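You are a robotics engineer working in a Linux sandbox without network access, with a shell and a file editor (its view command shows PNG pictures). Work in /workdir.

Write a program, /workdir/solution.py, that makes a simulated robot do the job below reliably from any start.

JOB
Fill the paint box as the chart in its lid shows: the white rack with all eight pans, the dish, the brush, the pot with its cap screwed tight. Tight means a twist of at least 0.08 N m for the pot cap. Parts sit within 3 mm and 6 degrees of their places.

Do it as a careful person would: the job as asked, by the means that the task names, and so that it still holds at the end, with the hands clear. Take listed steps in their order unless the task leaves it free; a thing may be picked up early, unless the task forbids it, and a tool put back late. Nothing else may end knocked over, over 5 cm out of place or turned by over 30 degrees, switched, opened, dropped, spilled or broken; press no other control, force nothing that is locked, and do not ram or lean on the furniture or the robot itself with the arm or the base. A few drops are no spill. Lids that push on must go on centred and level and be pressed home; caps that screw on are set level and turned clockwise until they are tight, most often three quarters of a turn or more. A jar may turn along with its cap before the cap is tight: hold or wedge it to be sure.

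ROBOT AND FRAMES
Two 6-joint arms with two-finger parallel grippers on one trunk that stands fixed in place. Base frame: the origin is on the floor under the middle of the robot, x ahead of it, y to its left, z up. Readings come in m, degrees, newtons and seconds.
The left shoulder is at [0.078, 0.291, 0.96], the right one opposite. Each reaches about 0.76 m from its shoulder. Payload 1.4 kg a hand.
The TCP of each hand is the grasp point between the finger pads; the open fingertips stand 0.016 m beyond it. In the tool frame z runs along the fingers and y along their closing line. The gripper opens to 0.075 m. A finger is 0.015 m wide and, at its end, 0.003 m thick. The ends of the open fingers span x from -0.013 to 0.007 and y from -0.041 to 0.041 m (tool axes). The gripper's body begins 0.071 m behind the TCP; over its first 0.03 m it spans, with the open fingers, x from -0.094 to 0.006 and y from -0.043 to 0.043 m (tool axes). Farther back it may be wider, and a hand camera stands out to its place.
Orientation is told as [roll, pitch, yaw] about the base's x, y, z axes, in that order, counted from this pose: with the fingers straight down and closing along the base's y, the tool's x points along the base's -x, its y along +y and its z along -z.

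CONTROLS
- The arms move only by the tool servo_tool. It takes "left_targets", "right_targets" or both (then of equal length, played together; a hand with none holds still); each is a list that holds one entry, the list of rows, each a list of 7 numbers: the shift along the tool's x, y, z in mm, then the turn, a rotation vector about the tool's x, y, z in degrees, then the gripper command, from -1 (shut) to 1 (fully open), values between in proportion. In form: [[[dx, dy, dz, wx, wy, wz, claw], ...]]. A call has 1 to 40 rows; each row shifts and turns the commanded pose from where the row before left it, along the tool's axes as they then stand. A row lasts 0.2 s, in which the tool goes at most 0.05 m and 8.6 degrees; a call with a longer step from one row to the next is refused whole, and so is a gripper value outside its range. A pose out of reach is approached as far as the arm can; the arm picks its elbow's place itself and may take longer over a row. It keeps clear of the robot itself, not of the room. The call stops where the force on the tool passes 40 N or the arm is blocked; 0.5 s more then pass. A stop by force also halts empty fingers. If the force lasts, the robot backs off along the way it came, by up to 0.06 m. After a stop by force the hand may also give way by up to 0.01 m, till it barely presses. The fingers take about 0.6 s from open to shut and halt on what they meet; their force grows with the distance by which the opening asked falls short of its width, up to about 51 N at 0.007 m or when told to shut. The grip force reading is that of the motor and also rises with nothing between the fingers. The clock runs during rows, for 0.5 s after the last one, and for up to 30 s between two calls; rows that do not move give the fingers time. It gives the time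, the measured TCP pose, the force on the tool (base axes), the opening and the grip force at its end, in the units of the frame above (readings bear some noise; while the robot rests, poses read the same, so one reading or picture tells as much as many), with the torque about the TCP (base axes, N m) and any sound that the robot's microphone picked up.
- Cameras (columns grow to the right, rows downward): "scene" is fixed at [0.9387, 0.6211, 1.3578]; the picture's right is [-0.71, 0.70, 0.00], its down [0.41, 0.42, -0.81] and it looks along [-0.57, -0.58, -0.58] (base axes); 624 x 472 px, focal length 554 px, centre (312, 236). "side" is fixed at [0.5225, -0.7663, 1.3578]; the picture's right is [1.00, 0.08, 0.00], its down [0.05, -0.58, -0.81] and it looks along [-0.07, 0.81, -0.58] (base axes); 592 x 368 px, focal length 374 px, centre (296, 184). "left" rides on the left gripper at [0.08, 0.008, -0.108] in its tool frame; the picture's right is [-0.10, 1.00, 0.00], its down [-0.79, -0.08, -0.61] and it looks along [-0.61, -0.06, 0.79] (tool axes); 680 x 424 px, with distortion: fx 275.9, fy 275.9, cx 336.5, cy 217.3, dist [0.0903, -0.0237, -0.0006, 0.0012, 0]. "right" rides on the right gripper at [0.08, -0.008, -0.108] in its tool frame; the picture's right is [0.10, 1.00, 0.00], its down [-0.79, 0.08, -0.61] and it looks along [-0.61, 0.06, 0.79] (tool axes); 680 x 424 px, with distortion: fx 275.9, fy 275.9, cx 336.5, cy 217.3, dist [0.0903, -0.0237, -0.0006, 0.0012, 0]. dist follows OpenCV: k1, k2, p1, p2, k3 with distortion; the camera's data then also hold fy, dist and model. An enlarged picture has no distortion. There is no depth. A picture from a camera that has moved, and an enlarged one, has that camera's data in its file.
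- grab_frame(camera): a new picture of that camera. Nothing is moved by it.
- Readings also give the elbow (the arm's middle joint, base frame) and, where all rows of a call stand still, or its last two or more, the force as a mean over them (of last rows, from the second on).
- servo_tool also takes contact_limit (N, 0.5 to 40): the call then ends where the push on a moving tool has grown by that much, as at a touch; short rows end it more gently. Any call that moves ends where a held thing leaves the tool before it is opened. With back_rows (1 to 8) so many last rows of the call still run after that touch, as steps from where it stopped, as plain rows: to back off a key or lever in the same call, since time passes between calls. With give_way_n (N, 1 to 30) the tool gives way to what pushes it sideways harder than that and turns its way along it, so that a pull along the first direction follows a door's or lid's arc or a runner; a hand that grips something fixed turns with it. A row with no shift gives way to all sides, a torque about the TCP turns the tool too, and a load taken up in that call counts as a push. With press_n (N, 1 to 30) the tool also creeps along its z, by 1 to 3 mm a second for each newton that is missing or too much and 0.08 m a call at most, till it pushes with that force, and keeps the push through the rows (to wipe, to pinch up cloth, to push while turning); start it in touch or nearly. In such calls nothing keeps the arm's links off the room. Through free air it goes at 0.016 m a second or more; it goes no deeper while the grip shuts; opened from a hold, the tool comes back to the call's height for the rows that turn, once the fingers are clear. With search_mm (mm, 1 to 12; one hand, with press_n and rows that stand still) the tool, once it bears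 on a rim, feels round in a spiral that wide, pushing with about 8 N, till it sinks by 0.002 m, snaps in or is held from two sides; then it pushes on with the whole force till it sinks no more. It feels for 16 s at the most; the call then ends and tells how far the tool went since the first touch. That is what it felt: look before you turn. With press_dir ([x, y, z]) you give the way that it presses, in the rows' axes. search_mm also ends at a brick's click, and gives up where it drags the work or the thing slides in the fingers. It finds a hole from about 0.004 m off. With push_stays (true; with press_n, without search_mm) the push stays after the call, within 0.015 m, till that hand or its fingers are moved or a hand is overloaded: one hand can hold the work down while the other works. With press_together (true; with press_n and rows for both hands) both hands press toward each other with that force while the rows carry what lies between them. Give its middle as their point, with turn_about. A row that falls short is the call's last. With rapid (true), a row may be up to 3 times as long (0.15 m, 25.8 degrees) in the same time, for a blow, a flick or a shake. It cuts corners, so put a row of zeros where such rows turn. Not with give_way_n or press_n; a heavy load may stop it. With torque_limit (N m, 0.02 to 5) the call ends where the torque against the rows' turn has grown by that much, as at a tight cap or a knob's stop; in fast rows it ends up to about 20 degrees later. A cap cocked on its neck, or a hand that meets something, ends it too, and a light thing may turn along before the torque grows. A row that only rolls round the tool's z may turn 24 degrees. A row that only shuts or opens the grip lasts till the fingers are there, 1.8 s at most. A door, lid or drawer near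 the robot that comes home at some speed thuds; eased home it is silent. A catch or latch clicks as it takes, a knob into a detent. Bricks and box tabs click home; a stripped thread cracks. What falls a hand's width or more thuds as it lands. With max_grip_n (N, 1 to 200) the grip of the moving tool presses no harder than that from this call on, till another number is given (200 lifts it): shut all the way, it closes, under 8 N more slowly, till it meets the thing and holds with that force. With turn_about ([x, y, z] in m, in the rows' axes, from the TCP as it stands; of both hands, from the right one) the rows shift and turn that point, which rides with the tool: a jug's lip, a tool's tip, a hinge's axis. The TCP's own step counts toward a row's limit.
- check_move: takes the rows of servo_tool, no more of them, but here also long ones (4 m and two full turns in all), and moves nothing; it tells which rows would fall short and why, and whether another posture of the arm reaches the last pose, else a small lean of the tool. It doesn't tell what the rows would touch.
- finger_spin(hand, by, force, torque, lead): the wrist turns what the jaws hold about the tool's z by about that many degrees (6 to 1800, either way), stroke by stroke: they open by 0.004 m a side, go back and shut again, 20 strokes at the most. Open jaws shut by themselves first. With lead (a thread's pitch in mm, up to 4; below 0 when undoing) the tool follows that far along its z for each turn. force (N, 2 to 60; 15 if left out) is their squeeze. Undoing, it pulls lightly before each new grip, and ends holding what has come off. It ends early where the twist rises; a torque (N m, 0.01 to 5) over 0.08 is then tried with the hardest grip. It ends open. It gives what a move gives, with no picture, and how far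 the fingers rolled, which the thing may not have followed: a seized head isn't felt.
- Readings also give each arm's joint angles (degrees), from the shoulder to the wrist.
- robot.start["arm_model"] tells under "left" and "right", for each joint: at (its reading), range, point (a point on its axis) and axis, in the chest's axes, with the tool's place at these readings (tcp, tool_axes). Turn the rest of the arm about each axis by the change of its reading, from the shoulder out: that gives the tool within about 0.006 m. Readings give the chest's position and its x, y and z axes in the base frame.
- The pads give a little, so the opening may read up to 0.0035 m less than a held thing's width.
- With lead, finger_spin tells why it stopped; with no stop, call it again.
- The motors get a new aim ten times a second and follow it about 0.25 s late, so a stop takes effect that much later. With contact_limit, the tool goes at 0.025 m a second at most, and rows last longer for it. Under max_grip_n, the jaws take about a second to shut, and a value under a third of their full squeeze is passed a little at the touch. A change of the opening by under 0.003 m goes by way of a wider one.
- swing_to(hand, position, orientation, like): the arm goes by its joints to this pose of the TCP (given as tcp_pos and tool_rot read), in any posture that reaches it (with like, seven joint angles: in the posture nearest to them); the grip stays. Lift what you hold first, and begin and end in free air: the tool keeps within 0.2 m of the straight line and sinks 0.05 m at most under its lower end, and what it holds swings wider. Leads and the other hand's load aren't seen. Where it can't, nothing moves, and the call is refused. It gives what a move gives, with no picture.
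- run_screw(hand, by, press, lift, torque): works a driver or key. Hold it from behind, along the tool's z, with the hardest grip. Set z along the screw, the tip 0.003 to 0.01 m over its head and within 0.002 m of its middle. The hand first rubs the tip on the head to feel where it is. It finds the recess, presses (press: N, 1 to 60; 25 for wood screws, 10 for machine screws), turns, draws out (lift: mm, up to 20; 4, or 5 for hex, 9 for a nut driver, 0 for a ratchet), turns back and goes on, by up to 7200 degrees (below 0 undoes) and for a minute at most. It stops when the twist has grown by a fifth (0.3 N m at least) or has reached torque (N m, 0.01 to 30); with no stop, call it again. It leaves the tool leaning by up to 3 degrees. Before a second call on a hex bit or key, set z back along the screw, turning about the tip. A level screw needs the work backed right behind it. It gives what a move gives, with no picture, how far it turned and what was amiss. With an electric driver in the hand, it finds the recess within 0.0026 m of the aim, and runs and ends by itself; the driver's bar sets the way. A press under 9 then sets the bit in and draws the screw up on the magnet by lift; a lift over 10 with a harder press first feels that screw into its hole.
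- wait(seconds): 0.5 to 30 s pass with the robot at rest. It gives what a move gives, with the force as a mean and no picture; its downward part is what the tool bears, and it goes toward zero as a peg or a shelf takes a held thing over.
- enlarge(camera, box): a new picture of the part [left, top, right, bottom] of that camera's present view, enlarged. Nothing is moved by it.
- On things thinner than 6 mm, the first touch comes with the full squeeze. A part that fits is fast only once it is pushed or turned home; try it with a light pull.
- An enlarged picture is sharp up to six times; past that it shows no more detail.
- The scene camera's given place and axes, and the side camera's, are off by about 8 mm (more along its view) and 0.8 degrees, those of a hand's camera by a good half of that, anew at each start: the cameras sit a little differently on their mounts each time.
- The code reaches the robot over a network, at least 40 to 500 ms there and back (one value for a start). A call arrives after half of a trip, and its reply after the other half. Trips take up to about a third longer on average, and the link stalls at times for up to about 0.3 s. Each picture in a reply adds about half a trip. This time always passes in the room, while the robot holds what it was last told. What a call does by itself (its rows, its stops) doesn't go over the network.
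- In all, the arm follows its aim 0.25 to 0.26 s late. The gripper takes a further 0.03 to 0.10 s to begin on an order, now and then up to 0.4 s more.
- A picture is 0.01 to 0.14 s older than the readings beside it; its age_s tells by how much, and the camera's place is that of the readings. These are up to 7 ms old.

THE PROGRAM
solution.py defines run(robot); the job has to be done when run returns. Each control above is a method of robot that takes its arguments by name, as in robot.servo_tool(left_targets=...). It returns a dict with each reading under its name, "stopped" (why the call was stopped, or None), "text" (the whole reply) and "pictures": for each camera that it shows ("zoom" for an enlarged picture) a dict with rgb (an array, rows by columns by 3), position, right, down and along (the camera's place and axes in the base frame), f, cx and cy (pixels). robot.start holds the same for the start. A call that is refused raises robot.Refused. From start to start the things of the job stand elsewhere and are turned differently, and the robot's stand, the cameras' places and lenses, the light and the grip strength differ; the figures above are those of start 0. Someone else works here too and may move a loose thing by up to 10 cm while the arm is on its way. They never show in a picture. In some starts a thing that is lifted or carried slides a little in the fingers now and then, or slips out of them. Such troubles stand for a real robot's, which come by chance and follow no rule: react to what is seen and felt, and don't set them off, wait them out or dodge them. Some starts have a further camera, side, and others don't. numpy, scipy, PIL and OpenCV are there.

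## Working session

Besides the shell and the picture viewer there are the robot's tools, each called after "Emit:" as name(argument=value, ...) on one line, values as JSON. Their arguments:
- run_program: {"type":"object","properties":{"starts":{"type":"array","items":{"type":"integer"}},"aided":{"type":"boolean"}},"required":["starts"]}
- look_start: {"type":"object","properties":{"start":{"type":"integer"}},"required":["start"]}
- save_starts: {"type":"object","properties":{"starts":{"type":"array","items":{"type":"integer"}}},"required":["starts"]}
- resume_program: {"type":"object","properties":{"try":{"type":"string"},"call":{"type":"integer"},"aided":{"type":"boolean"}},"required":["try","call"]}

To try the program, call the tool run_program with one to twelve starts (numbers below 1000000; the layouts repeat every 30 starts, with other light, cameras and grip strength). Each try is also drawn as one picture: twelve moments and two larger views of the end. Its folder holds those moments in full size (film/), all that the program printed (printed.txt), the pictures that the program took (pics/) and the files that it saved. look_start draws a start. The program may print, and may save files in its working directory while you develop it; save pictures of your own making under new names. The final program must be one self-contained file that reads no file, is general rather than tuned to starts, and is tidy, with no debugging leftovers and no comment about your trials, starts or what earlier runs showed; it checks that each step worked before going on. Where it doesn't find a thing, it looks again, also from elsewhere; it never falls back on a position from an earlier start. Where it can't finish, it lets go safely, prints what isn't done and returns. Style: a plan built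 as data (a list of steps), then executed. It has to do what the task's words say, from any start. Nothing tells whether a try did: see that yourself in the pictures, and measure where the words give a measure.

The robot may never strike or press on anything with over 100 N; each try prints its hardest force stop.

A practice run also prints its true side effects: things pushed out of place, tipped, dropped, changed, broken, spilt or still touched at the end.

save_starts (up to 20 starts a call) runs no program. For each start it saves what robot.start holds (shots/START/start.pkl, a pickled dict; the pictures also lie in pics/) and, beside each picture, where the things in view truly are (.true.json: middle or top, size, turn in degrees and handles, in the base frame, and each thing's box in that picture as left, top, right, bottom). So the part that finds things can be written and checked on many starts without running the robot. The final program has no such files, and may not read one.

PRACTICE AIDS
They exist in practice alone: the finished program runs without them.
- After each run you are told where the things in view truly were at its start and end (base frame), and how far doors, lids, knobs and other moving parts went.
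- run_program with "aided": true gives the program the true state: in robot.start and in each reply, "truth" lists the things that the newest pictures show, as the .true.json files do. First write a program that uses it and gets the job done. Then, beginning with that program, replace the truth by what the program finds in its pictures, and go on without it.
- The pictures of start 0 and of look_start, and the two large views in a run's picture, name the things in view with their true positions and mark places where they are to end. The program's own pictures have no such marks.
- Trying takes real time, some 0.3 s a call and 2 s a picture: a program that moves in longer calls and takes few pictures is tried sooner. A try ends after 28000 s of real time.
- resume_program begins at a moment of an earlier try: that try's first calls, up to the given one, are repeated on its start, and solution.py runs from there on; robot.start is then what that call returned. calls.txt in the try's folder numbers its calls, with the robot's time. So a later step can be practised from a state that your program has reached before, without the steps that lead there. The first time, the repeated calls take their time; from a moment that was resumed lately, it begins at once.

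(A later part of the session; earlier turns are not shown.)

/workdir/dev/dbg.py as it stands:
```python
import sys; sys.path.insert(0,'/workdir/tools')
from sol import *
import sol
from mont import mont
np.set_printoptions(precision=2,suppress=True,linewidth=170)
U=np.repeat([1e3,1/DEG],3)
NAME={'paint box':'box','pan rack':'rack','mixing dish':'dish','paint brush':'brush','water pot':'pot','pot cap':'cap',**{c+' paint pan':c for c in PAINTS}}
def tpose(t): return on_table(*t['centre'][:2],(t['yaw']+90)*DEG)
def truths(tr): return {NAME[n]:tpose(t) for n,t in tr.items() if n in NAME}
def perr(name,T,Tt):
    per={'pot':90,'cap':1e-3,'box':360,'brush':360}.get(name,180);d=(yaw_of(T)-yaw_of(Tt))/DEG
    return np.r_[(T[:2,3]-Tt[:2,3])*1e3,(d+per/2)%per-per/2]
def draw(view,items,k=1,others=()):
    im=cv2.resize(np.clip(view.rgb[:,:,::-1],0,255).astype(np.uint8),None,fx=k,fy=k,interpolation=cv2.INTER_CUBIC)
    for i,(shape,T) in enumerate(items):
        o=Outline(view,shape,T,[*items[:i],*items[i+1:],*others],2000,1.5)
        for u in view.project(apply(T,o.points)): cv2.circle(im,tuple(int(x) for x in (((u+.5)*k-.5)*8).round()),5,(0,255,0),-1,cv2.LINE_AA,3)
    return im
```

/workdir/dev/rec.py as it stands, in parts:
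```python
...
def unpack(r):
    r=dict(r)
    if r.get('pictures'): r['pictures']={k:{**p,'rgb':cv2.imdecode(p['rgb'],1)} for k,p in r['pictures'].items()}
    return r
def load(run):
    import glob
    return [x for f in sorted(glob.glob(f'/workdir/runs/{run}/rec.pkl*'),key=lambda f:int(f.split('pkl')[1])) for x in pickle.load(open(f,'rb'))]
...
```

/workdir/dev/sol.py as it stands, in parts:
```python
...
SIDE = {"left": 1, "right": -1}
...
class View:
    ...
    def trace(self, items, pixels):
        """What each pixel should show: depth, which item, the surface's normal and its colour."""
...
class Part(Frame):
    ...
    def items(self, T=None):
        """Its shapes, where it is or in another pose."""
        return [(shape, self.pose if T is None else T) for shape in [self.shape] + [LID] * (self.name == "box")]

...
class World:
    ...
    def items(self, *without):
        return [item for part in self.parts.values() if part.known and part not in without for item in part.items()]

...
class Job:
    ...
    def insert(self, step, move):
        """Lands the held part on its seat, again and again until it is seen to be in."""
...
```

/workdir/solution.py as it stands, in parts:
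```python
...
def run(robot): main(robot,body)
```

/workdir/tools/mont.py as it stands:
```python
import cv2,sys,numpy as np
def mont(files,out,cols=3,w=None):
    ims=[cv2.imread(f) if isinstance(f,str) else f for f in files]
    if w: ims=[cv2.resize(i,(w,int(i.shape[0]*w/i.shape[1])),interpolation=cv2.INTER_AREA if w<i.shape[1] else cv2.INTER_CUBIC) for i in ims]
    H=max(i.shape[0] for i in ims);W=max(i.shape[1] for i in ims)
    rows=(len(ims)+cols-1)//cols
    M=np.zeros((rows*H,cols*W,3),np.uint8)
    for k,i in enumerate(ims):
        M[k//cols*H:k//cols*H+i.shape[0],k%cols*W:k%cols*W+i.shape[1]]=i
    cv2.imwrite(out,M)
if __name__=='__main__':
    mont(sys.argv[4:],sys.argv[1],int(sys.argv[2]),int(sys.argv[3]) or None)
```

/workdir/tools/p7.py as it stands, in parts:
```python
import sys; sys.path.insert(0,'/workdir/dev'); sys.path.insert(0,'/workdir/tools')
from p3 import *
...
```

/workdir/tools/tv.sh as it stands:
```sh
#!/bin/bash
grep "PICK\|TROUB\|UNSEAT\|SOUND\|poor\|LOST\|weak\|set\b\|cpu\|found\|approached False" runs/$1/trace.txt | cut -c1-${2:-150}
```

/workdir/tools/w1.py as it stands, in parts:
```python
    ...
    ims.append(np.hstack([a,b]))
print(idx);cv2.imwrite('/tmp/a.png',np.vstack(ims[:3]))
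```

Emit:
run_program(starts=[46,32,33,35,36,38,41,42], aided=true)

```text
start 46: the program ran to its end; ended at 1156 s after 509 calls; force stops 0; side effects: none; picture: runs/019_start46/film.png
truly, at the start (base frame, m): paint box middle [0.499, 0.024, 0.773], turned -91.0 degrees; pan rack middle [0.54, 0.315, 0.774], turned -101.0 degrees; yellow paint pan middle [0.398, 0.201, 0.768], turned 47.0 degrees; orange paint pan middle [0.457, 0.267, 0.768], turned -99.0 degrees; red paint pan middle [0.364, 0.406, 0.768], turned 116.0 degrees; pink paint pan middle [0.389, 0.349, 0.768], turned -91.0 degrees; purple paint pan middle [0.462, 0.315, 0.768], turned -71.0 degrees; blue paint pan middle [0.378, 0.285, 0.768], turned -124.0 degrees; green paint pan middle [0.372, -0.082, 0.768], turned -21.0 degrees; black paint pan middle [0.373, 0.135, 0.768], turned -112.0 degrees; mixing dish middle [0.639, -0.28, 0.768], turned 18.0 degrees; water pot middle [0.377, 0.055, 0.774], turned -50.0 degrees; paint brush middle [0.428, -0.26, 0.766], turned -130.0 degrees; pot cap middle [0.62, -0.102, 0.766], turned -48.0 degrees; folded glasses middle [0.628, 0.22, 0.781], turned -86.0 degrees; paint box lid middle [0.612, 0.023, 0.836], turned to 110.0 degrees (shut 0.0, open 110.0)
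truly, at the end (base frame, m): paint box middle [0.495, 0.041, 0.773], turned -91.0 degrees; pan rack middle [0.534, 0.041, 0.782], turned -91.0 degrees; yellow paint pan middle [0.536, 0.138, 0.78], turned 89.0 degrees; orange paint pan middle [0.535, 0.112, 0.78], turned -91.0 degrees; red paint pan middle [0.535, 0.087, 0.78], turned 89.0 degrees; pink paint pan middle [0.534, 0.061, 0.78], turned 89.0 degrees; purple paint pan middle [0.534, 0.02, 0.78], turned 89.0 degrees; blue paint pan middle [0.534, -0.005, 0.78], turned -91.0 degrees; green paint pan middle [0.533, -0.031, 0.78], turned 89.0 degrees; black paint pan middle [0.533, -0.056, 0.78], turned -91.0 degrees; mixing dish middle [0.487, 0.011, 0.776], turned 89.0 degrees; water pot middle [0.475, 0.126, 0.782], turned -1.0 degrees; paint brush middle [0.446, 0.011, 0.782], turned -91.0 degrees; pot cap middle [0.475, 0.126, 0.794], turned 56.0 degrees; gold star middle [0.44, -0.39, 0.782], turned -91.0 degrees; cross beam middle [0.41, -0.535, 0.765], turned -86.0 degrees
truly, parts that move: paint box lid turns from 0 (shut) to 110 (open) degrees: 110 at the start, 110 to 110 on the way, 110 at the end
Trouble: the rack or the box is not where it should be.
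The box is filled and the cap is tight.

start 32: the program ran to its end; ended at 941 s after 475 calls; force stops 0; side effects: none; picture: runs/019_start32/film.png
truly, at the start (base frame, m): paint box middle [0.441, -0.133, 0.773], turned -87.0 degrees; pan rack middle [0.506, 0.195, 0.774], turned -93.0 degrees; yellow paint pan middle [0.305, 0.052, 0.768], turned 84.0 degrees; orange paint pan middle [0.468, 0.048, 0.768], turned 37.0 degrees; red paint pan middle [0.403, 0.181, 0.768], turned 14.0 degrees; pink paint pan middle [0.311, -0.082, 0.768], turned -121.0 degrees; purple paint pan middle [0.397, 0.041, 0.768], turned -71.0 degrees; blue paint pan middle [0.348, 0.236, 0.768], turned -56.0 degrees; green paint pan middle [0.363, 0.109, 0.768], turned 168.0 degrees; black paint pan middle [0.419, 0.088, 0.768], turned 127.0 degrees; mixing dish middle [0.62, -0.341, 0.768], turned -60.0 degrees; water pot middle [0.473, -0.363, 0.774], turned 79.0 degrees; paint brush middle [0.382, -0.4, 0.766], turned -94.0 degrees; pot cap middle [0.471, -0.44, 0.766], turned -14.0 degrees; paint box lid middle [0.553, -0.128, 0.836], turned to 110.0 degrees (shut 0.0, open 110.0); gold star middle [0.39, -0.54, 0.782], turned -91.0 degrees
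truly, at the end (base frame, m): paint box middle [0.441, -0.133, 0.773], turned -87.0 degrees; pan rack middle [0.48, -0.131, 0.782], turned -87.0 degrees; yellow paint pan middle [0.475, -0.034, 0.78], turned 93.0 degrees; orange paint pan middle [0.476, -0.059, 0.78], turned -87.0 degrees; red paint pan middle [0.477, -0.085, 0.78], turned 93.0 degrees; pink paint pan middle [0.479, -0.11, 0.78], turned -87.0 degrees; purple paint pan middle [0.481, -0.151, 0.78], turned -87.0 degrees; blue paint pan middle [0.482, -0.177, 0.78], turned -87.0 degrees; green paint pan middle [0.483, -0.202, 0.78], turned 93.0 degrees; black paint pan middle [0.484, -0.228, 0.78], turned 93.0 degrees; mixing dish middle [0.435, -0.163, 0.776], turned -87.0 degrees; water pot middle [0.416, -0.049, 0.782], turned 92.0 degrees; paint brush middle [0.395, -0.165, 0.782], turned 93.0 degrees; pot cap middle [0.416, -0.049, 0.794], turned 63.0 degrees; gold star middle [0.39, -0.54, 0.782], turned -91.0 degrees; cross beam middle [0.36, -0.685, 0.765], turned -86.0 degrees
truly, parts that move: paint box lid turns from 0 (shut) to 110 (open) degrees: 110 at the start, 110 to 110 on the way, 110 at the end
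Trouble: the orange or the rack is not where it should be.
The box is filled and the cap is tight.

start 33: the program ran to its end; ended at 1080 s after 557 calls; force stops 0; side effects: none; picture: runs/019_start33/film.png
truly, at the start (base frame, m): paint box middle [0.551, -0.056, 0.773], turned -89.0 degrees; pan rack middle [0.59, 0.209, 0.774], turned -93.0 degrees; yellow paint pan middle [0.472, 0.221, 0.768], turned -59.0 degrees; orange paint pan middle [0.432, 0.108, 0.768], turned -85.0 degrees; red paint pan middle [0.432, 0.308, 0.768], turned 147.0 degrees; pink paint pan middle [0.415, 0.04, 0.768], turned 156.0 degrees; purple paint pan middle [0.497, 0.178, 0.768], turned -80.0 degrees; blue paint pan middle [0.497, 0.268, 0.768], turned 62.0 degrees; green paint pan middle [0.516, 0.127, 0.768], turned -26.0 degrees; black paint pan middle [0.453, 0.168, 0.768], turned 14.0 degrees; mixing dish middle [0.425, -0.117, 0.768], turned -80.0 degrees; water pot middle [0.627, -0.318, 0.774], turned -4.0 degrees; paint brush middle [0.454, -0.313, 0.766], turned -118.0 degrees; pot cap middle [0.691, -0.325, 0.766], turned -81.0 degrees; gold star middle [0.49, -0.49, 0.782], turned -91.0 degrees; cross beam middle [0.46, -0.635, 0.765], turned -86.0 degrees
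truly, at the end (base frame, m): paint box middle [0.552, -0.056, 0.773], turned -89.0 degrees; pan rack middle [0.591, -0.055, 0.782], turned -89.0 degrees; yellow paint pan middle [0.59, 0.042, 0.78], turned -89.0 degrees; orange paint pan middle [0.59, 0.016, 0.78], turned -89.0 degrees; red paint pan middle [0.591, -0.009, 0.78], turned -89.0 degrees; pink paint pan middle [0.591, -0.034, 0.78], turned 91.0 degrees; purple paint pan middle [0.591, -0.076, 0.78], turned -89.0 degrees; blue paint pan middle [0.591, -0.101, 0.78], turned 91.0 degrees; green paint pan middle [0.592, -0.126, 0.78], turned -89.0 degrees; black paint pan middle [0.592, -0.152, 0.78], turned 91.0 degrees; mixing dish middle [0.544, -0.086, 0.776], turned -89.0 degrees; water pot middle [0.53, 0.029, 0.782], turned 2.0 degrees; paint brush middle [0.504, -0.088, 0.782], turned -89.0 degrees; pot cap middle [0.53, 0.029, 0.794], turned 0.0 degrees; gold star middle [0.49, -0.49, 0.782], turned -91.0 degrees; cross beam middle [0.46, -0.635, 0.765], turned -86.0 degrees
truly, parts that move: paint box lid turns from 0 (shut) to 110 (open) degrees: 110 at the start, 110 to 110 on the way, 110 at the end
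Trouble: the red or the rack is not where it should be.
The box is filled and the cap is tight.

start 35: the program ran to its end; ended at 1281 s after 651 calls; force stops 0; side effects: none; picture: runs/019_start35/film.png
truly, at the start (base frame, m): paint box middle [0.606, -0.106, 0.773], turned -90.0 degrees; pan rack middle [0.636, 0.227, 0.774], turned -83.0 degrees; yellow paint pan middle [0.481, 0.233, 0.768], turned -65.0 degrees; orange paint pan middle [0.493, 0.095, 0.768], turned -159.0 degrees; red paint pan middle [0.553, 0.264, 0.768], turned 176.0 degrees; pink paint pan middle [0.48, -0.088, 0.768], turned 97.0 degrees; purple paint pan middle [0.503, -0.035, 0.768], turned 108.0 degrees; blue paint pan middle [0.505, 0.314, 0.768], turned 175.0 degrees; green paint pan middle [0.448, 0.135, 0.768], turned -29.0 degrees; black paint pan middle [0.547, 0.183, 0.768], turned 150.0 degrees; mixing dish middle [0.606, -0.343, 0.768], turned -7.0 degrees; water pot middle [0.729, -0.351, 0.774], turned 73.0 degrees; paint brush middle [0.515, -0.304, 0.766], turned -89.0 degrees; pot cap middle [0.467, -0.298, 0.766], turned -79.0 degrees; gold star middle [0.54, -0.49, 0.782], turned -91.0 degrees; cross beam middle [0.51, -0.635, 0.765], turned -86.0 degrees
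truly, at the end (base frame, m): paint box middle [0.606, -0.106, 0.773], turned -90.0 degrees; pan rack middle [0.646, -0.106, 0.782], turned -90.0 degrees; yellow paint pan middle [0.646, -0.009, 0.78], turned -90.0 degrees; orange paint pan middle [0.646, -0.034, 0.78], turned -90.0 degrees; red paint pan middle [0.646, -0.06, 0.78], turned -90.0 degrees; pink paint pan middle [0.646, -0.085, 0.78], turned 90.0 degrees; purple paint pan middle [0.646, -0.127, 0.78], turned -90.0 degrees; blue paint pan middle [0.646, -0.152, 0.78], turned 90.0 degrees; green paint pan middle [0.646, -0.177, 0.78], turned -90.0 degrees; black paint pan middle [0.646, -0.203, 0.78], turned 90.0 degrees; mixing dish middle [0.598, -0.136, 0.776], turned 90.0 degrees; water pot middle [0.585, -0.021, 0.782], turned 89.0 degrees; paint brush middle [0.558, -0.135, 0.782], turned 90.0 degrees; pot cap middle [0.585, -0.021, 0.794], turned -18.0 degrees; gold star middle [0.54, -0.49, 0.782], turned -91.0 degrees; cross beam middle [0.51, -0.635, 0.765], turned -86.0 degrees
truly, parts that move: paint box lid turns from 0 (shut) to 110 (open) degrees: 110 at the start, 110 to 110 on the way, 110 at the end
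Trouble: the cap is not held.
The box is filled and the cap is tight.

start 36: the program ran to its end; ended at 1109 s after 537 calls; force stops 0; side effects: none; picture: runs/019_start36/film.png
truly, at the start (base frame, m): paint box middle [0.433, -0.184, 0.773], turned -91.0 degrees; pan rack middle [0.508, 0.083, 0.774], turned -90.0 degrees; yellow paint pan middle [0.435, 0.058, 0.768], turned 40.0 degrees; orange paint pan middle [0.371, 0.003, 0.768], turned -74.0 degrees; red paint pan middle [0.439, 0.169, 0.768], turned 99.0 degrees; pink paint pan middle [0.338, 0.084, 0.768], turned -70.0 degrees; purple paint pan middle [0.307, 0.183, 0.768], turned 39.0 degrees; blue paint pan middle [0.346, 0.134, 0.768], turned 101.0 degrees; green paint pan middle [0.32, -0.16, 0.768], turned -36.0 degrees; black paint pan middle [0.389, 0.202, 0.768], turned -110.0 degrees; mixing dish middle [0.506, -0.428, 0.768], turned 59.0 degrees; water pot middle [0.634, -0.374, 0.774], turned -163.0 degrees; paint brush middle [0.317, -0.35, 0.766], turned -99.0 degrees; pot cap middle [0.397, -0.401, 0.766], turned -14.0 degrees; paint box lid middle [0.546, -0.187, 0.836], turned to 110.0 degrees (shut 0.0, open 110.0); folded glasses middle [0.578, 0.02, 0.781], turned -86.0 degrees
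truly, at the end (base frame, m): paint box middle [0.424, -0.174, 0.773], turned -93.0 degrees; pan rack middle [0.464, -0.176, 0.782], turned -93.0 degrees; yellow paint pan middle [0.468, -0.079, 0.78], turned -93.0 degrees; orange paint pan middle [0.466, -0.104, 0.78], turned -93.0 degrees; red paint pan middle [0.465, -0.129, 0.78], turned 87.0 degrees; pink paint pan middle [0.464, -0.155, 0.78], turned -93.0 degrees; purple paint pan middle [0.462, -0.196, 0.78], turned 87.0 degrees; blue paint pan middle [0.462, -0.221, 0.78], turned 87.0 degrees; green paint pan middle [0.46, -0.247, 0.78], turned 87.0 degrees; black paint pan middle [0.459, -0.272, 0.78], turned -93.0 degrees; mixing dish middle [0.415, -0.204, 0.776], turned 87.0 degrees; water pot middle [0.407, -0.088, 0.782], turned 177.0 degrees; paint brush middle [0.375, -0.2, 0.782], turned 88.0 degrees; pot cap middle [0.407, -0.088, 0.794], turned 73.0 degrees; gold star middle [0.39, -0.59, 0.782], turned -91.0 degrees; turntable middle [0.51, -0.595, 0.858], turned -87.0 degrees
truly, parts that move: paint box lid turns from 0 (shut) to 110 (open) degrees: 110 at the start, 110 to 110 on the way, 110 at the end
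Trouble: the pink is not between the fingers.
Trouble: no free way for the right arm.
Trouble: no free way for the right arm.
Trouble: no free way for the right arm.
The box is filled and the cap is tight.

start 38: the program ran to its end; ended at 1062 s after 537 calls; force stops 0; side effects: none; picture: runs/019_start38/film.png
truly, at the start (base frame, m): paint box middle [0.535, -0.05, 0.773], turned -82.0 degrees; pan rack middle [0.511, 0.367, 0.774], turned 90.0 degrees; yellow paint pan middle [0.392, 0.147, 0.768], turned -3.0 degrees; orange paint pan middle [0.35, 0.335, 0.768], turned 162.0 degrees; red paint pan middle [0.429, 0.267, 0.768], turned -117.0 degrees; pink paint pan middle [0.505, 0.196, 0.768], turned 105.0 degrees; purple paint pan middle [0.437, 0.186, 0.768], turned 42.0 degrees; blue paint pan middle [0.428, 0.377, 0.768], turned 79.0 degrees; green paint pan middle [0.445, 0.122, 0.768], turned 76.0 degrees; black paint pan middle [0.396, 0.018, 0.768], turned 101.0 degrees; mixing dish middle [0.668, -0.284, 0.768], turned 94.0 degrees; water pot middle [0.391, -0.058, 0.774], turned -95.0 degrees; paint brush middle [0.465, -0.292, 0.766], turned -57.0 degrees; pot cap middle [0.36, -0.334, 0.766], turned -159.0 degrees; folded glasses middle [0.628, 0.17, 0.781], turned -86.0 degrees; paint box lid middle [0.647, -0.035, 0.836], turned to 110.0 degrees (shut 0.0, open 110.0)
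truly, at the end (base frame, m): paint box middle [0.535, -0.05, 0.773], turned -82.0 degrees; pan rack middle [0.574, -0.045, 0.782], turned 98.0 degrees; yellow paint pan middle [0.561, 0.051, 0.78], turned 98.0 degrees; orange paint pan middle [0.564, 0.026, 0.78], turned 98.0 degrees; red paint pan middle [0.568, 0.0, 0.78], turned -82.0 degrees; pink paint pan middle [0.571, -0.025, 0.78], turned -82.0 degrees; purple paint pan middle [0.577, -0.065, 0.78], turned 98.0 degrees; blue paint pan middle [0.58, -0.091, 0.78], turned 98.0 degrees; green paint pan middle [0.584, -0.116, 0.78], turned -82.0 degrees; black paint pan middle [0.588, -0.141, 0.78], turned 98.0 degrees; mixing dish middle [0.531, -0.081, 0.776], turned 98.0 degrees; water pot middle [0.503, 0.031, 0.782], turned -83.0 degrees; paint brush middle [0.492, -0.087, 0.782], turned 98.0 degrees; pot cap middle [0.503, 0.031, 0.795], turned -65.0 degrees; gold star middle [0.44, -0.44, 0.782], turned -91.0 degrees; cross beam middle [0.41, -0.585, 0.765], turned -86.0 degrees
truly, parts that move: paint box lid turns from 0 (shut) to 110 (open) degrees: 110 at the start, 110 to 110 on the way, 110 at the end
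Trouble: the cap is not held.
The box is filled and the cap is tight.

start 41: the program ran to its end; ended at 889 s after 440 calls; force stops 0; side effects: none; picture: runs/019_start41/film.png
truly, at the start (base frame, m): paint box middle [0.459, -0.141, 0.773], turned -87.0 degrees; pan rack middle [0.491, 0.144, 0.774], turned -85.0 degrees; yellow paint pan middle [0.333, -0.104, 0.768], turned 61.0 degrees; orange paint pan middle [0.413, 0.197, 0.768], turned -114.0 degrees; red paint pan middle [0.322, -0.043, 0.768], turned -162.0 degrees; pink paint pan middle [0.347, 0.254, 0.768], turned 1.0 degrees; purple paint pan middle [0.31, 0.036, 0.768], turned 18.0 degrees; blue paint pan middle [0.356, 0.204, 0.768], turned -179.0 degrees; green paint pan middle [0.377, 0.034, 0.768], turned -21.0 degrees; black paint pan middle [0.405, 0.103, 0.768], turned 99.0 degrees; mixing dish middle [0.494, -0.365, 0.768], turned -80.0 degrees; water pot middle [0.416, -0.36, 0.774], turned 38.0 degrees; paint brush middle [0.341, -0.321, 0.766], turned -104.0 degrees; pot cap middle [0.568, -0.368, 0.766], turned 158.0 degrees; gold star middle [0.39, -0.54, 0.782], turned -91.0 degrees; folded glasses middle [0.578, 0.07, 0.781], turned -86.0 degrees
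truly, at the end (base frame, m): paint box middle [0.459, -0.141, 0.773], turned -87.0 degrees; pan rack middle [0.499, -0.139, 0.782], turned -87.0 degrees; yellow paint pan middle [0.494, -0.042, 0.78], turned 93.0 degrees; orange paint pan middle [0.495, -0.067, 0.78], turned -87.0 degrees; red paint pan middle [0.497, -0.093, 0.78], turned -87.0 degrees; pink paint pan middle [0.498, -0.118, 0.78], turned -87.0 degrees; purple paint pan middle [0.5, -0.159, 0.78], turned -87.0 degrees; blue paint pan middle [0.501, -0.185, 0.78], turned 93.0 degrees; green paint pan middle [0.503, -0.21, 0.78], turned 93.0 degrees; black paint pan middle [0.504, -0.236, 0.78], turned 93.0 degrees; mixing dish middle [0.453, -0.171, 0.776], turned -87.0 degrees; water pot middle [0.434, -0.057, 0.782], turned 92.0 degrees; paint brush middle [0.413, -0.172, 0.782], turned -87.0 degrees; pot cap middle [0.434, -0.057, 0.794], turned -125.0 degrees; gold star middle [0.39, -0.54, 0.782], turned -91.0 degrees; turntable middle [0.51, -0.545, 0.858], turned -87.0 degrees
truly, parts that move: paint box lid turns from 0 (shut) to 110 (open) degrees: 110 at the start, 110 to 110 on the way, 110 at the end
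The box is filled and the cap is tight.

start 42: the program ran to its end; ended at 2118 s after 1137 calls; force stops 0; side effects: none; picture: runs/019_start42/film.png
truly, at the start (base frame, m): paint box middle [0.59, -0.102, 0.773], turned -94.0 degrees; pan rack middle [0.623, 0.182, 0.774], turned -89.0 degrees; yellow paint pan middle [0.685, 0.188, 0.768], turned 156.0 degrees; orange paint pan middle [0.573, 0.165, 0.768], turned -169.0 degrees; red paint pan middle [0.474, 0.199, 0.768], turned -144.0 degrees; pink paint pan middle [0.493, 0.144, 0.768], turned 87.0 degrees; purple paint pan middle [0.536, 0.076, 0.768], turned -170.0 degrees; blue paint pan middle [0.464, 0.093, 0.768], turned 27.0 degrees; green paint pan middle [0.455, 0.003, 0.768], turned 137.0 degrees; black paint pan middle [0.475, -0.093, 0.768], turned -108.0 degrees; mixing dish middle [0.758, -0.355, 0.768], turned 147.0 degrees; water pot middle [0.56, -0.432, 0.774], turned 32.0 degrees; paint brush middle [0.468, -0.357, 0.766], turned -98.0 degrees; pot cap middle [0.652, -0.353, 0.766], turned -19.0 degrees; paint box lid middle [0.702, -0.109, 0.836], turned to 110.0 degrees (shut 0.0, open 110.0)
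truly, at the end (base frame, m): paint box middle [0.59, -0.102, 0.773], turned -94.0 degrees; pan rack middle [0.461, -0.027, 0.774], turned -90.0 degrees; yellow paint pan middle [0.461, 0.069, 0.772], turned 90.0 degrees; orange paint pan middle [0.461, 0.044, 0.772], turned -90.0 degrees; red paint pan middle [0.461, 0.019, 0.772], turned -90.0 degrees; pink paint pan middle [0.461, -0.007, 0.772], turned 90.0 degrees; purple paint pan middle [0.461, -0.048, 0.772], turned -90.0 degrees; blue paint pan middle [0.462, -0.073, 0.772], turned 90.0 degrees; green paint pan middle [0.462, -0.099, 0.772], turned 90.0 degrees; black paint pan middle [0.462, -0.124, 0.772], turned -90.0 degrees; mixing dish middle [0.579, -0.132, 0.776], turned -94.0 degrees; water pot middle [0.574, -0.016, 0.782], turned 86.0 degrees; paint brush middle [0.539, -0.13, 0.782], turned -94.0 degrees; pot cap middle [0.574, -0.016, 0.794], turned 37.0 degrees; gold star middle [0.54, -0.54, 0.782], turned -91.0 degrees; cross beam middle [0.51, -0.685, 0.765], turned -86.0 degrees
truly, parts that move: paint box lid turns from 0 (shut) to 110 (open) degrees: 110 at the start, 110 to 110 on the way, 110 at the end
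Trouble: no way to bring the pink to its place.
Trouble: no way to bring the pink to its place.
Trouble: the left arm cannot reach there.
Trouble: the rack is not to be seen.
Trouble: the rack is not to be seen.
Trouble: the dish is not to be seen.
Trouble: the dish is not to be seen.
Trouble: the rack is not to be seen.
Trouble: the rack is not to be seen.
Trouble: the rack is not to be seen.
Trouble: the dish is not to be seen.
Trouble: the dish is not to be seen.
Trouble: the dish is not to be seen.
Trouble: the rack is not to be seen.
Trouble: the rack is not to be seen.
Trouble: the rack is not to be seen.
Trouble: the dish is not to be seen.
Trouble: the dish is not to be seen.
Trouble: the dish is not to be seen.
Not done: rack, dish
```

```bash
cd /workdir; python tools/r3.py '019*' | grep -v "slide\|box jump\|lid jump" | awk '!/(rack|dish|pot|brush|paint pan|yellow|orange|red|pink|purple|blue|green|black|cap) jump/ || c[$2]++<3' | cut -c1-150 | head -60; tools/tv.sh 019_start42 | tail -n +14 | grep -v "found\|weak" | head -70
```

```text
019_start32
   476
019_start33
   558
019_start35
   652
019_start36
   538
   243(242) rack jump [ 0.47 -0.18  0.78]->[ 0.47 -0.18  0.78] t0
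   244(243) rack jump [ 0.47 -0.18  0.78]->[ 0.45 -0.16  0.78] t0
   257(256) rack jump [ 0.45 -0.16  0.78]->[ 0.44 -0.15  0.78] t0
019_start38
   538
019_start41
   441
019_start42
   1138
   317(316) dish jump [ 0.55 -0.19  0.85]->[ 0.58 -0.13  0.81] t0
   321(320) dish jump [ 0.58 -0.13  0.81]->[ 0.58 -0.13  0.78] t2
   328(327) dish jump [ 0.58 -0.13  0.79]->[ 0.58 -0.13  0.78] t2
019_start46
   510
   339(338) pot jump [0.48 0.11 0.78]->[0.48 0.16 0.78] t0
   339(338) brush jump [ 0.45 -0.01  0.78]->[0.44 0.04 0.78] t45
   340(339) pot jump [0.48 0.16 0.78]->[0.47 0.18 0.78] t0
   340(339) brush jump [0.44 0.04 0.78]->[0.44 0.07 0.78] t45
[15 31] TROUBLE no way to bring the pink to its place
[15 31] TROUBLE no way to bring the pink to its place
[15 31] PICK purple left w 19 lean 30 cost 2.5 3.3  q [ 21.  55.  69.  37.  64. -55.]
[43 84] PICK red left w 19 lean 24 cost 1.7 2.5  q [ 11.  35. 106.  20.  73. -42.]
[67 125] PICK blue left w 19 lean 30 cost 2.1 2.8  q [ 23.  36. 104.  14.  71. -37.]
[88 160] PICK orange left w 19 lean 24 cost 2.5 2.4  q [ 11.  62.  53.  53.  67. -66.]
[110 201] PICK green left w 19 lean 30 cost 2.7 2.9  q [ 43.  58.  63.  58. 119.  88.]
[144 260] PICK yellow left w 30 lean 36 cost 4.2 2.7 spot q [  8.  72.  39.  32.  80. -14.]
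[155 280]  set down at [465.  90.] 0
[164 300]  set [464.64  90.62] err [ 2.6 -2.4  0.5] z 0.768 tilt 0
[164 300] PICK yellow left w 19 lean 24 cost 1.8 3.9  q [ 30.  38.  99.  20. 101.  27.]
[186 340] PICK black left w 19 lean 30 cost 2.6 3.2  q [ 46.  59.  61.  31. 103.  25.]
[210 378] PICK pink left w 19 lean 24 cost 3.7 4.8  q [ 21.  37. 101.  17.  97.  16.]
[233 416] PICK rack left w 10.6 lean 24 cost 2.8 2.2 spot q [12. 65. 47. 44. 94. 10.]
[240 429]  set down at [465. -30.] 0
[242 434] TROUBLE the left arm cannot reach there
[243 438]  set down at [465. -30.] 0
[276 503] TROUBLE the rack is not to be seen
[305 568] TROUBLE the rack is not to be seen
[305 568] PICK dish right w 36 lean 46 cost 13.6 5.9  q [  2.  79.  29.  33. 116.  30.]
[335 638]  UNSEATED dish q0.88 c0.25 s1.00  true [-0.9 -0.7 -0.1] yaw 0 tilt 0
[372 710] TROUBLE the dish is not to be seen
[411 779] TROUBLE the dish is not to be seen
[411 779] PICK brush right w 11.5 lean 8 cost 1.6 1.7  q [ -6.  43.  91.  47.  83. -84.]
[436 830] PICK pot right w 40 lean 36 cost 2.8 3.2  q [ -9.  49.  82.  24. 118.  47.]
[463 880] PICK cap right w 37 lean 36 cost 3.1 5.1  q [-6. 61. 63. 21. 87. -2.]
[742 1330] TROUBLE the rack is not to be seen
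[776 1400] TROUBLE the rack is not to be seen
[810 1467] TROUBLE the rack is not to be seen
[846 1536] TROUBLE the dish is not to be seen
[881 1604] TROUBLE the dish is not to be seen
[918 1671] TROUBLE the dish is not to be seen
[956 1758] TROUBLE the rack is not to be seen
[991 1824] TROUBLE the rack is not to be seen
[1025 1893] TROUBLE the rack is not to be seen
[1062 1961] TROUBLE the dish is not to be seen
[1098 2029] TROUBLE the dish is not to be seen
[1132 2095] TROUBLE the dish is not to be seen
[1137 2118] cpu 422
```

```bash
cd /workdir && cat > tools/tw.sh <<'E'
#!/bin/bash
awk -F'[][ ]' -v a=$2 -v b=$3 '$2>=a && $2<=b' runs/$1/trace.txt | grep -v "surprise" | cut -c1-${4:-150}
E
cat > tools/im.py <<'E'
"""im.py RUN n n n n -> /tmp/a.png"""
import sys,cv2,numpy as np,glob
sys.path.insert(0,'/workdir/tools')
from mont import mont
ims=[]
for a in sys.argv[1:]:
    if '_' in a: run=a;continue
    fs=sorted(glob.glob(f'/workdir/runs/{run}/dbg/*.jpg'));f=min(fs,key=lambda f:abs(int(f[-8:-4])-int(a)))
    im=cv2.resize(cv2.imread(f),(600,374));cv2.putText(im,run[4:]+' '+f[-8:-4],(5,18),0,.6,(255,255,255),2);ims.append(im)
mont(ims,'/tmp/a.png',2 if len(ims)<=4 else 3,600 if len(ims)<=4 else 500)
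E
chmod +x tools/tw.sh; tools/tw.sh 019_start42 233 256 | head -30; tools/tw.sh 019_start42 305 338;  python tools/im.py 019_start42 251 255 259 335
```

```text
[233 416]  SEAT pink q0.72 c1.00 s0.98 [ 0.  -0.1  0.   0.   0.1 -0.2] true [-0.4  0.5  0.2] yaw 180 tilt 0
[233 416] PICK rack left w 10.6 lean 24 cost 2.8 2.2 spot q [12. 65. 47. 44. 94. 10.]
[235 420]  approached True err [ 2.1 -1.   0.2] z 0.774 tilt 0
[236 423]   glide err [ 1.2 -0.7  3.8 -0.1 -0.5 -0. ]
[240 429]   glide err [ 2.  -0.3  4.1 -0.1 -0.7 -0.1]
[240 429]  held w 11.0 in hand [ 0.69  0.01  0.28 -0.01 -0.17 -0.  ]
[240 429]  set down at [465. -30.] 0
[242 434] TROUBLE the left arm cannot reach there
[243 438]   glide err [ 1.5 -0.8  3.2 -0.3 -0.4 -0. ]
[243 438]  set down at [465. -30.] 0
[305 568] TROUBLE the rack is not to be seen
[305 568] PICK dish right w 36 lean 46 cost 13.6 5.9  q [  2.  79.  29.  33. 116.  30.]
[308 583]  approached True err [-2.4 -1.2 -0.9] z 0.768 tilt 0
[309 588]   glide err [ 0.5 -0.3  3.5  0.2 -0.1  0.1]
[315 601]   glide err [ 3.   0.2  9.4 -0.1 -0.8  0.2]
[315 601]  held w 35.2 in hand [ 2.02  0.01  0.34 -0.    1.05  0.01]
[319 615]   sight [-0.1 -1.8 30.9 -1.8  0.5 -0.7] q [0.69, 0.9] true [-0.8 -1.7 32.9] yaw 0 tilt 1
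[322 620]   sight [-2.  -1.3  4.2 -0.3  0.5  0.1] q [0.68, 0.72] true [-1.8 -1.8  5.9] yaw 1 tilt 2
[327 628]   settle 5 [-0.6  0.2 -1.3 -0.2  0.2 -0. ]
[330 634]   press moved [ 0.  -0.5 -0.8 -0.3 -0.   0. ] F [0.2, 0.6, 6.1]
[331 634]   sight [-0.1 -0.2 -0.5 -0.5 -0.1 -2.3] q [0.66, 0.6] true [ 0.1 -0.6  0.9] yaw 1 tilt 1
[333 638]   glide err [ 1.3  0.2  4.4  0.  -0.5  0.2]
[335 638]  UNSEATED dish q0.88 c0.25 s1.00  true [-0.9 -0.7 -0.1] yaw 0 tilt 0
```

View /tmp/a.png

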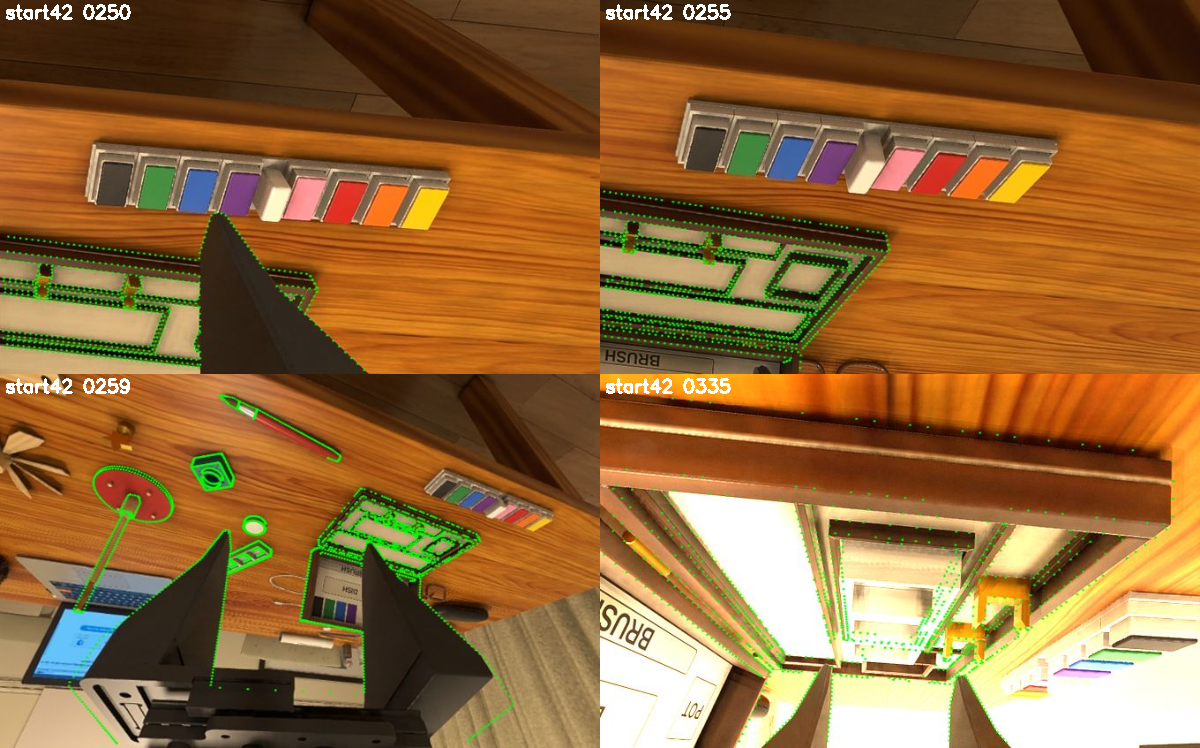

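```bash
cd /workdir && sed -n 11,180p src/b_shapes.py
```

```text
class Shape:
    """A union of convex solids, each given by its corners and material, with points along its edges."""

    def __init__(self, solids, step):
        planes, first, colours, points, tangents, skin = [], [], [], [], [], []
        for corners, material in solids:
            corners = np.asarray(corners, float) * MM
            hull = ConvexHull(corners)
            _, faces, face_of = np.unique(hull.equations.round(5) + 0.0, axis=0, return_index=True, return_inverse=True)
            face_of = face_of.ravel()
            first.append(len(planes))
            planes += list(hull.equations[faces])
            colours += [COLOURS[material]] * len(faces)
            for i, k in np.argwhere(face_of[:, None] < face_of[hull.neighbors]):
                a, b = corners[np.delete(hull.simplices[i], k)]
                length = np.linalg.norm(b - a)
                if length > 0.4 * step * MM:
                    n = max(1, round(length / (step * MM)))
                    points.append(a + np.outer((np.arange(n) + 0.5) / n, b - a))
                    tangents.append(np.tile((b - a) / length, (n, 1)))
            skin += list(corners[hull.simplices])
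        self.planes, self.first = np.array(planes, np.float32), np.array(first)
        self.solid_of = np.searchsorted(self.first, np.arange(len(planes)), side="right") - 1
        self.colours, self.triangles = np.array(colours, float), np.array(skin)
        self.low, self.high = self.triangles.min((0, 1)), self.triangles.max((0, 1))
        self.middle, self.radius = (self.low + self.high) / 2, np.linalg.norm(self.high - self.low) / 2
        points, tangents = np.vstack(points), np.vstack(tangents)
        across = np.cross(tangents, [0.31, 0.53, 0.79])
        across /= np.linalg.norm(across, axis=1)[:, None]
        around = [np.cos(a) * across + np.sin(a) * np.cross(tangents, across) for a in np.arange(8) * np.pi / 4]
        exposed = np.any([self.distance(points + 0.1 * MM * way) > 0 for way in around], axis=0)
        self.points, self.tangents = points[exposed], tangents[exposed]
        self.faces = np.random.default_rng(0).uniform(self.low, self.high, (300, 3))

    def distance(self, points):
        heights = points.astype(np.float32) @ self.planes[:, :3].T + self.planes[:, 3]
        return np.maximum.reduceat(heights, self.first, axis=1).min(1)

    def cast(self, eye, rays):
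        """How far each ray goes before it hits, and the face that it hits."""
        slope = rays.astype(np.float32) @ self.planes[:, :3].T
        with np.errstate(divide="ignore", invalid="ignore"):
            t = -(self.planes[:, :3] @ eye + self.planes[:, 3]).astype(np.float32) / slope
        entry = np.where(slope < 0, t, np.float32(0))
        near = np.maximum.reduceat(entry, self.first, axis=1)
        far = np.minimum.reduceat(np.where(slope < 0, np.float32(9), t), self.first, axis=1)
        near[(near > far) | (near <= 0)] = 9
        return near.min(1), np.where(self.solid_of == near.argmin(1)[:, None], entry, -1).argmax(1)

    def skin(self, gap):
        """Points all over the surface, about `gap` apart."""
        weights = np.array([(i, j, 12 - i - j) for i in range(13) for j in range(13 - i)]) / 12
        points = (weights @ self.triangles).reshape(-1, 3)
        points = np.vstack([self.triangles.reshape(-1, 3), points[self.distance(points) > -0.1 * MM]])
        return points[np.unique(np.floor(points / gap), axis=0, return_index=True)[1]]


def block(xs, ys, zs, material):
    return [(list(itertools.product(xs, ys, zs)), material)]


def slab(hx, hy, z0, z1, material):
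    return block((-hx, hx), (-hy, hy), (z0, z1), material)


def walls(x, y, hx, hy, z0, z1, thick, material, bevel=0.0, drop=0.0):
    """Four walls round an opening of half-sizes hx and hy, bevelled on the inside."""
    section = [(0, z0), (0, z1 - drop), (bevel, z1), (thick, z1), (thick, z0)]
    ring = [(1, 1), (-1, 1), (-1, -1), (1, -1)]
    return [([(x + sx * (hx + out), y + sy * (hy + out), z) for sx, sy in (ring[k - 1], ring[k])
              for out, z in section], material) for k in range(4)]


def lathe(profile, material, sides=16):
    angles = np.arange(sides) * 2 * np.pi / sides
    return [([(r * np.cos(a), r * np.sin(a), z) for r, z in profile for a in angles], material)]


def tube(inner, outer, z0, z1, material, sides=20):
    angles = np.arange(sides + 1) * 2 * np.pi / sides
    return [([(r * np.cos(a), r * np.sin(a), z) for a in angles[k:k + 2] for r in (inner, outer)
              for z in (z0, z1)], material) for k in range(sides)]


def placed(T, solids):
    return [(apply(T, np.asarray(corners, float) * MM) / MM, material) for corners, material in solids]


# The box's x points from its front to its hinge; long things lie along their own y; z is 0 underneath.
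LINING = 8.2
WELLS = [side * (20.5 + 25.5 * k) for side, k in [(1, 3), (1, 2), (1, 1), (1, 0), (-1, 0), (-1, 1), (-1, 2), (-1, 3)]]
POCKETS = {"rack": (39.5, 0, 18.3, 111.4, 13.2), "dish": (-8, -30, 18.3, 60.5, 12.2),
           "pot": (-21, 85, 20.3, 20.3, 16.2), "brush": (-48, -30, 9.6, 81.4, 10.8)}
HINGE = pose(Ry(110 * DEG), (0.0695, 0, 0.018))
SWATCHES = apply(HINGE, np.array([(-107, y, 25.5) for y in WELLS]) * MM)
CHART_PAPER = apply(HINGE, np.array([(-83, y, 25.5) for y in WELLS]) * MM)
BRUSH_AXIS = pose(Rx(-np.pi / 2), (0, 0, 0.006))


def box_shape():
    solids = walls(0, 0, 61, 118.3, 0.8, 17.7, 6.7, "wood") + slab(61, 118.3, 0.8, LINING, "lining")
    for x, y, hx, hy, rim in POCKETS.values():
        solids += walls(x, y, hx, hy, LINING, rim, 3.1, "wood", 0.3, 1)
    x = POCKETS["brush"][0]
    for y in (0, -60):
        for xs, zs in (((x - 9.4, x + 9.4), (LINING, 15.7)), ((x - 9.4, x - 6.9), (15.7, 26)), ((x + 6.9, x + 9.4), (15.7, 26))):
            solids += block(xs, (y - 3.9, y + 3.9), zs, "brass")
    return Shape(solids, 4)


def lid_shape():
    return Shape(placed(HINGE, walls(-69.5, 0, 61, 118.3, 0, 30, 6.7, "wood")
                        + block((-137.5, -1.5), (-125, 125), (26, 30), "wood")), 6)


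def rack_shape():
    solids = slab(18.1, 109.4, 0.8, 3.4, "hollow") + slab(11.6, 5.3, 3.4, 26.5, "white")
    for y in WELLS:
        solids += walls(0, y, 15.2, 9.5, 3.4, 9.4, 2.9, "white", 0.8, 3.7)
    return Shape(solids, 2.5)


def dish_shape():
    solids = slab(16.3, 58.2, 0.8, 2.3, "hollow")
    for y in (-40.1, 0, 40.1):
        solids += walls(0, y, 16.3, 18.1, 0.8, 15.8, 1.8, "white")
    return Shape(solids, 2.5)


def brush_shape():
    return Shape(placed(BRUSH_AXIS, lathe([(4, 78), (5.6, 65), (5.6, -38)], "handle")
                        + lathe([(5.5, -38), (4, -58)], "steel")
                        + lathe([(4, -58), (4.3, -65), (0.3, -79)], "hair")), 2.5)


def pan_shape(paint):
    cake = [(sx * (14.1 - inset), sy * (8.7 - inset), z) for sx in (-1, 1) for sy in (-1, 1)
            for inset, z in ((0, 13.2), (0, 14.9), (0.7, 15.6))]
    return Shape(slab(15, 9.5, 0.4, 13.2, "white") + [(cake, paint)], 1.2)


def pot_shape():
    return Shape(slab(19.9, 19.9, 0.8, 20.1, "teal") + tube(11.6, 14.5, 20.1, 27.8, "teal"), 2)


def cap_shape():
    return Shape(lathe([(18.6, 0.8), (18.6, 10.7), (18.4, 11.5)], "white", 32), 2)


def stand_shape():
    """A red foot with an upright rod, which is no part of the job and must not be knocked over."""
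    return Shape(lathe([(55, 0.8), (55, 6)], "handle", 32) + slab(7, 7, 6, 40, "beech") + slab(3.5, 3.5, 40, 197, "beech"), 4)


def finger_solids(side):
    """In the tool's frame with the hand shut: sections of z, back x, front x, inner y and outer y."""
    sections = [(16, -5.7, 6.5, 0, 2.85), (-10.4, -27.7, 6.3, 0.5, 7.6), (-20, -37.6, 6.6, 1.5, 11.2),
                (-41.9, -55.4, 6.4, 2.3, 20.5), (-55, -96, 6.5, 2, 26), (-70, -96, 6.5, 2, 26)]
    return [([(x, side * y, z) for z, *sizes in sections[k:k + 2] for x in sizes[:2] for y in sizes[2:]], "hand")
            for k in range(5)]


FINGERS = {side: Shape(finger_solids(side), 1.5) for side in (-1, 1)}
PALM = Shape(block((-94, 6.5), (-43, 43), (-87, -69), "hand") + block((-72, -16), (-28, 28), (-195, -87), "hand"), 8)
CAMERA = Shape(block((68, 104), (-24, 24), (-140, -103), "hand") + block((-16, 70), (-14, 14), (-135, -108), "hand"), 8)


def hand_items(T, width):
    return [(FINGERS[side], T @ shift(y=side * width / 2)) for side in (-1, 1)] + [(PALM, T)]
```

```bash
cd /workdir && cat > tools/x1.py <<'E'
import sys; sys.path.insert(0,'/workdir/dev')
from dbg import *
from rec import *
for run in sys.argv[1:]:
    L=load(run);o={}
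    for i,(n,k,r) in enumerate(L):
        if n in('grab_frame','enlarge') and k['camera'] in SIDE:
            p=list(unpack(r)['pictures'].values())[0];rgb=p['rgb']
            red,green,blue=rgb[::4,::4].reshape(-1,3).T+1.0;t=(np.abs(green/red-.54)<.1)&(blue/red<.28)
            if t.mean()>.15: o.setdefault((k['camera'],n),[]).append(np.median(red[t])/170)
    for k,v in o.items(): print(run,k,len(v),np.percentile(v,[0,10,25,50,75,90,100]))
E
python tools/x1.py 019_start42 019_start33; python - <<'E'
import sys; sys.path.insert(0,'/workdir/dev')
from dbg import *
from rec import *
L=load('019_start42');ims=[]
for i in (331,334,335,319):
    n,k,r=L[i];print(n,k);ims.append(list(unpack(r)['pictures'].values())[0]['rgb'][:,:,::-1].copy())
mont(ims,'/tmp/a.png',2,560)
E
```

```text
019_start42 ('left', 'enlarge') 68 [0.61 0.79 0.83 0.86 0.92 0.96 1.01]
019_start42 ('right', 'enlarge') 109 [0.26 0.67 0.76 0.88 0.93 0.96 1.04]
019_start42 ('left', 'grab_frame') 129 [0.44 0.54 0.88 0.97 1.01 1.05 1.08]
019_start42 ('right', 'grab_frame') 117 [0.39 0.87 0.93 0.98 1.02 1.04 1.14]
019_start33 ('left', 'enlarge') 40 [0.56 0.65 0.73 0.78 0.83 0.89 0.95]
019_start33 ('right', 'enlarge') 25 [0.48 0.54 0.6  0.69 0.74 0.77 0.84]
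019_start33 ('left', 'grab_frame') 40 [0.71 0.8  0.84 0.9  0.95 0.99 1.08]
019_start33 ('right', 'grab_frame') 21 [0.74 0.78 0.83 0.88 0.92 0.94 0.97]
enlarge {'camera': 'right', 'box': [194, 77, 487, 260]}
grab_frame {'camera': 'right'}
enlarge {'camera': 'right', 'box': [157, 0, 529, 232]}
enlarge {'camera': 'right', 'box': [154, 6, 534, 242]}
```

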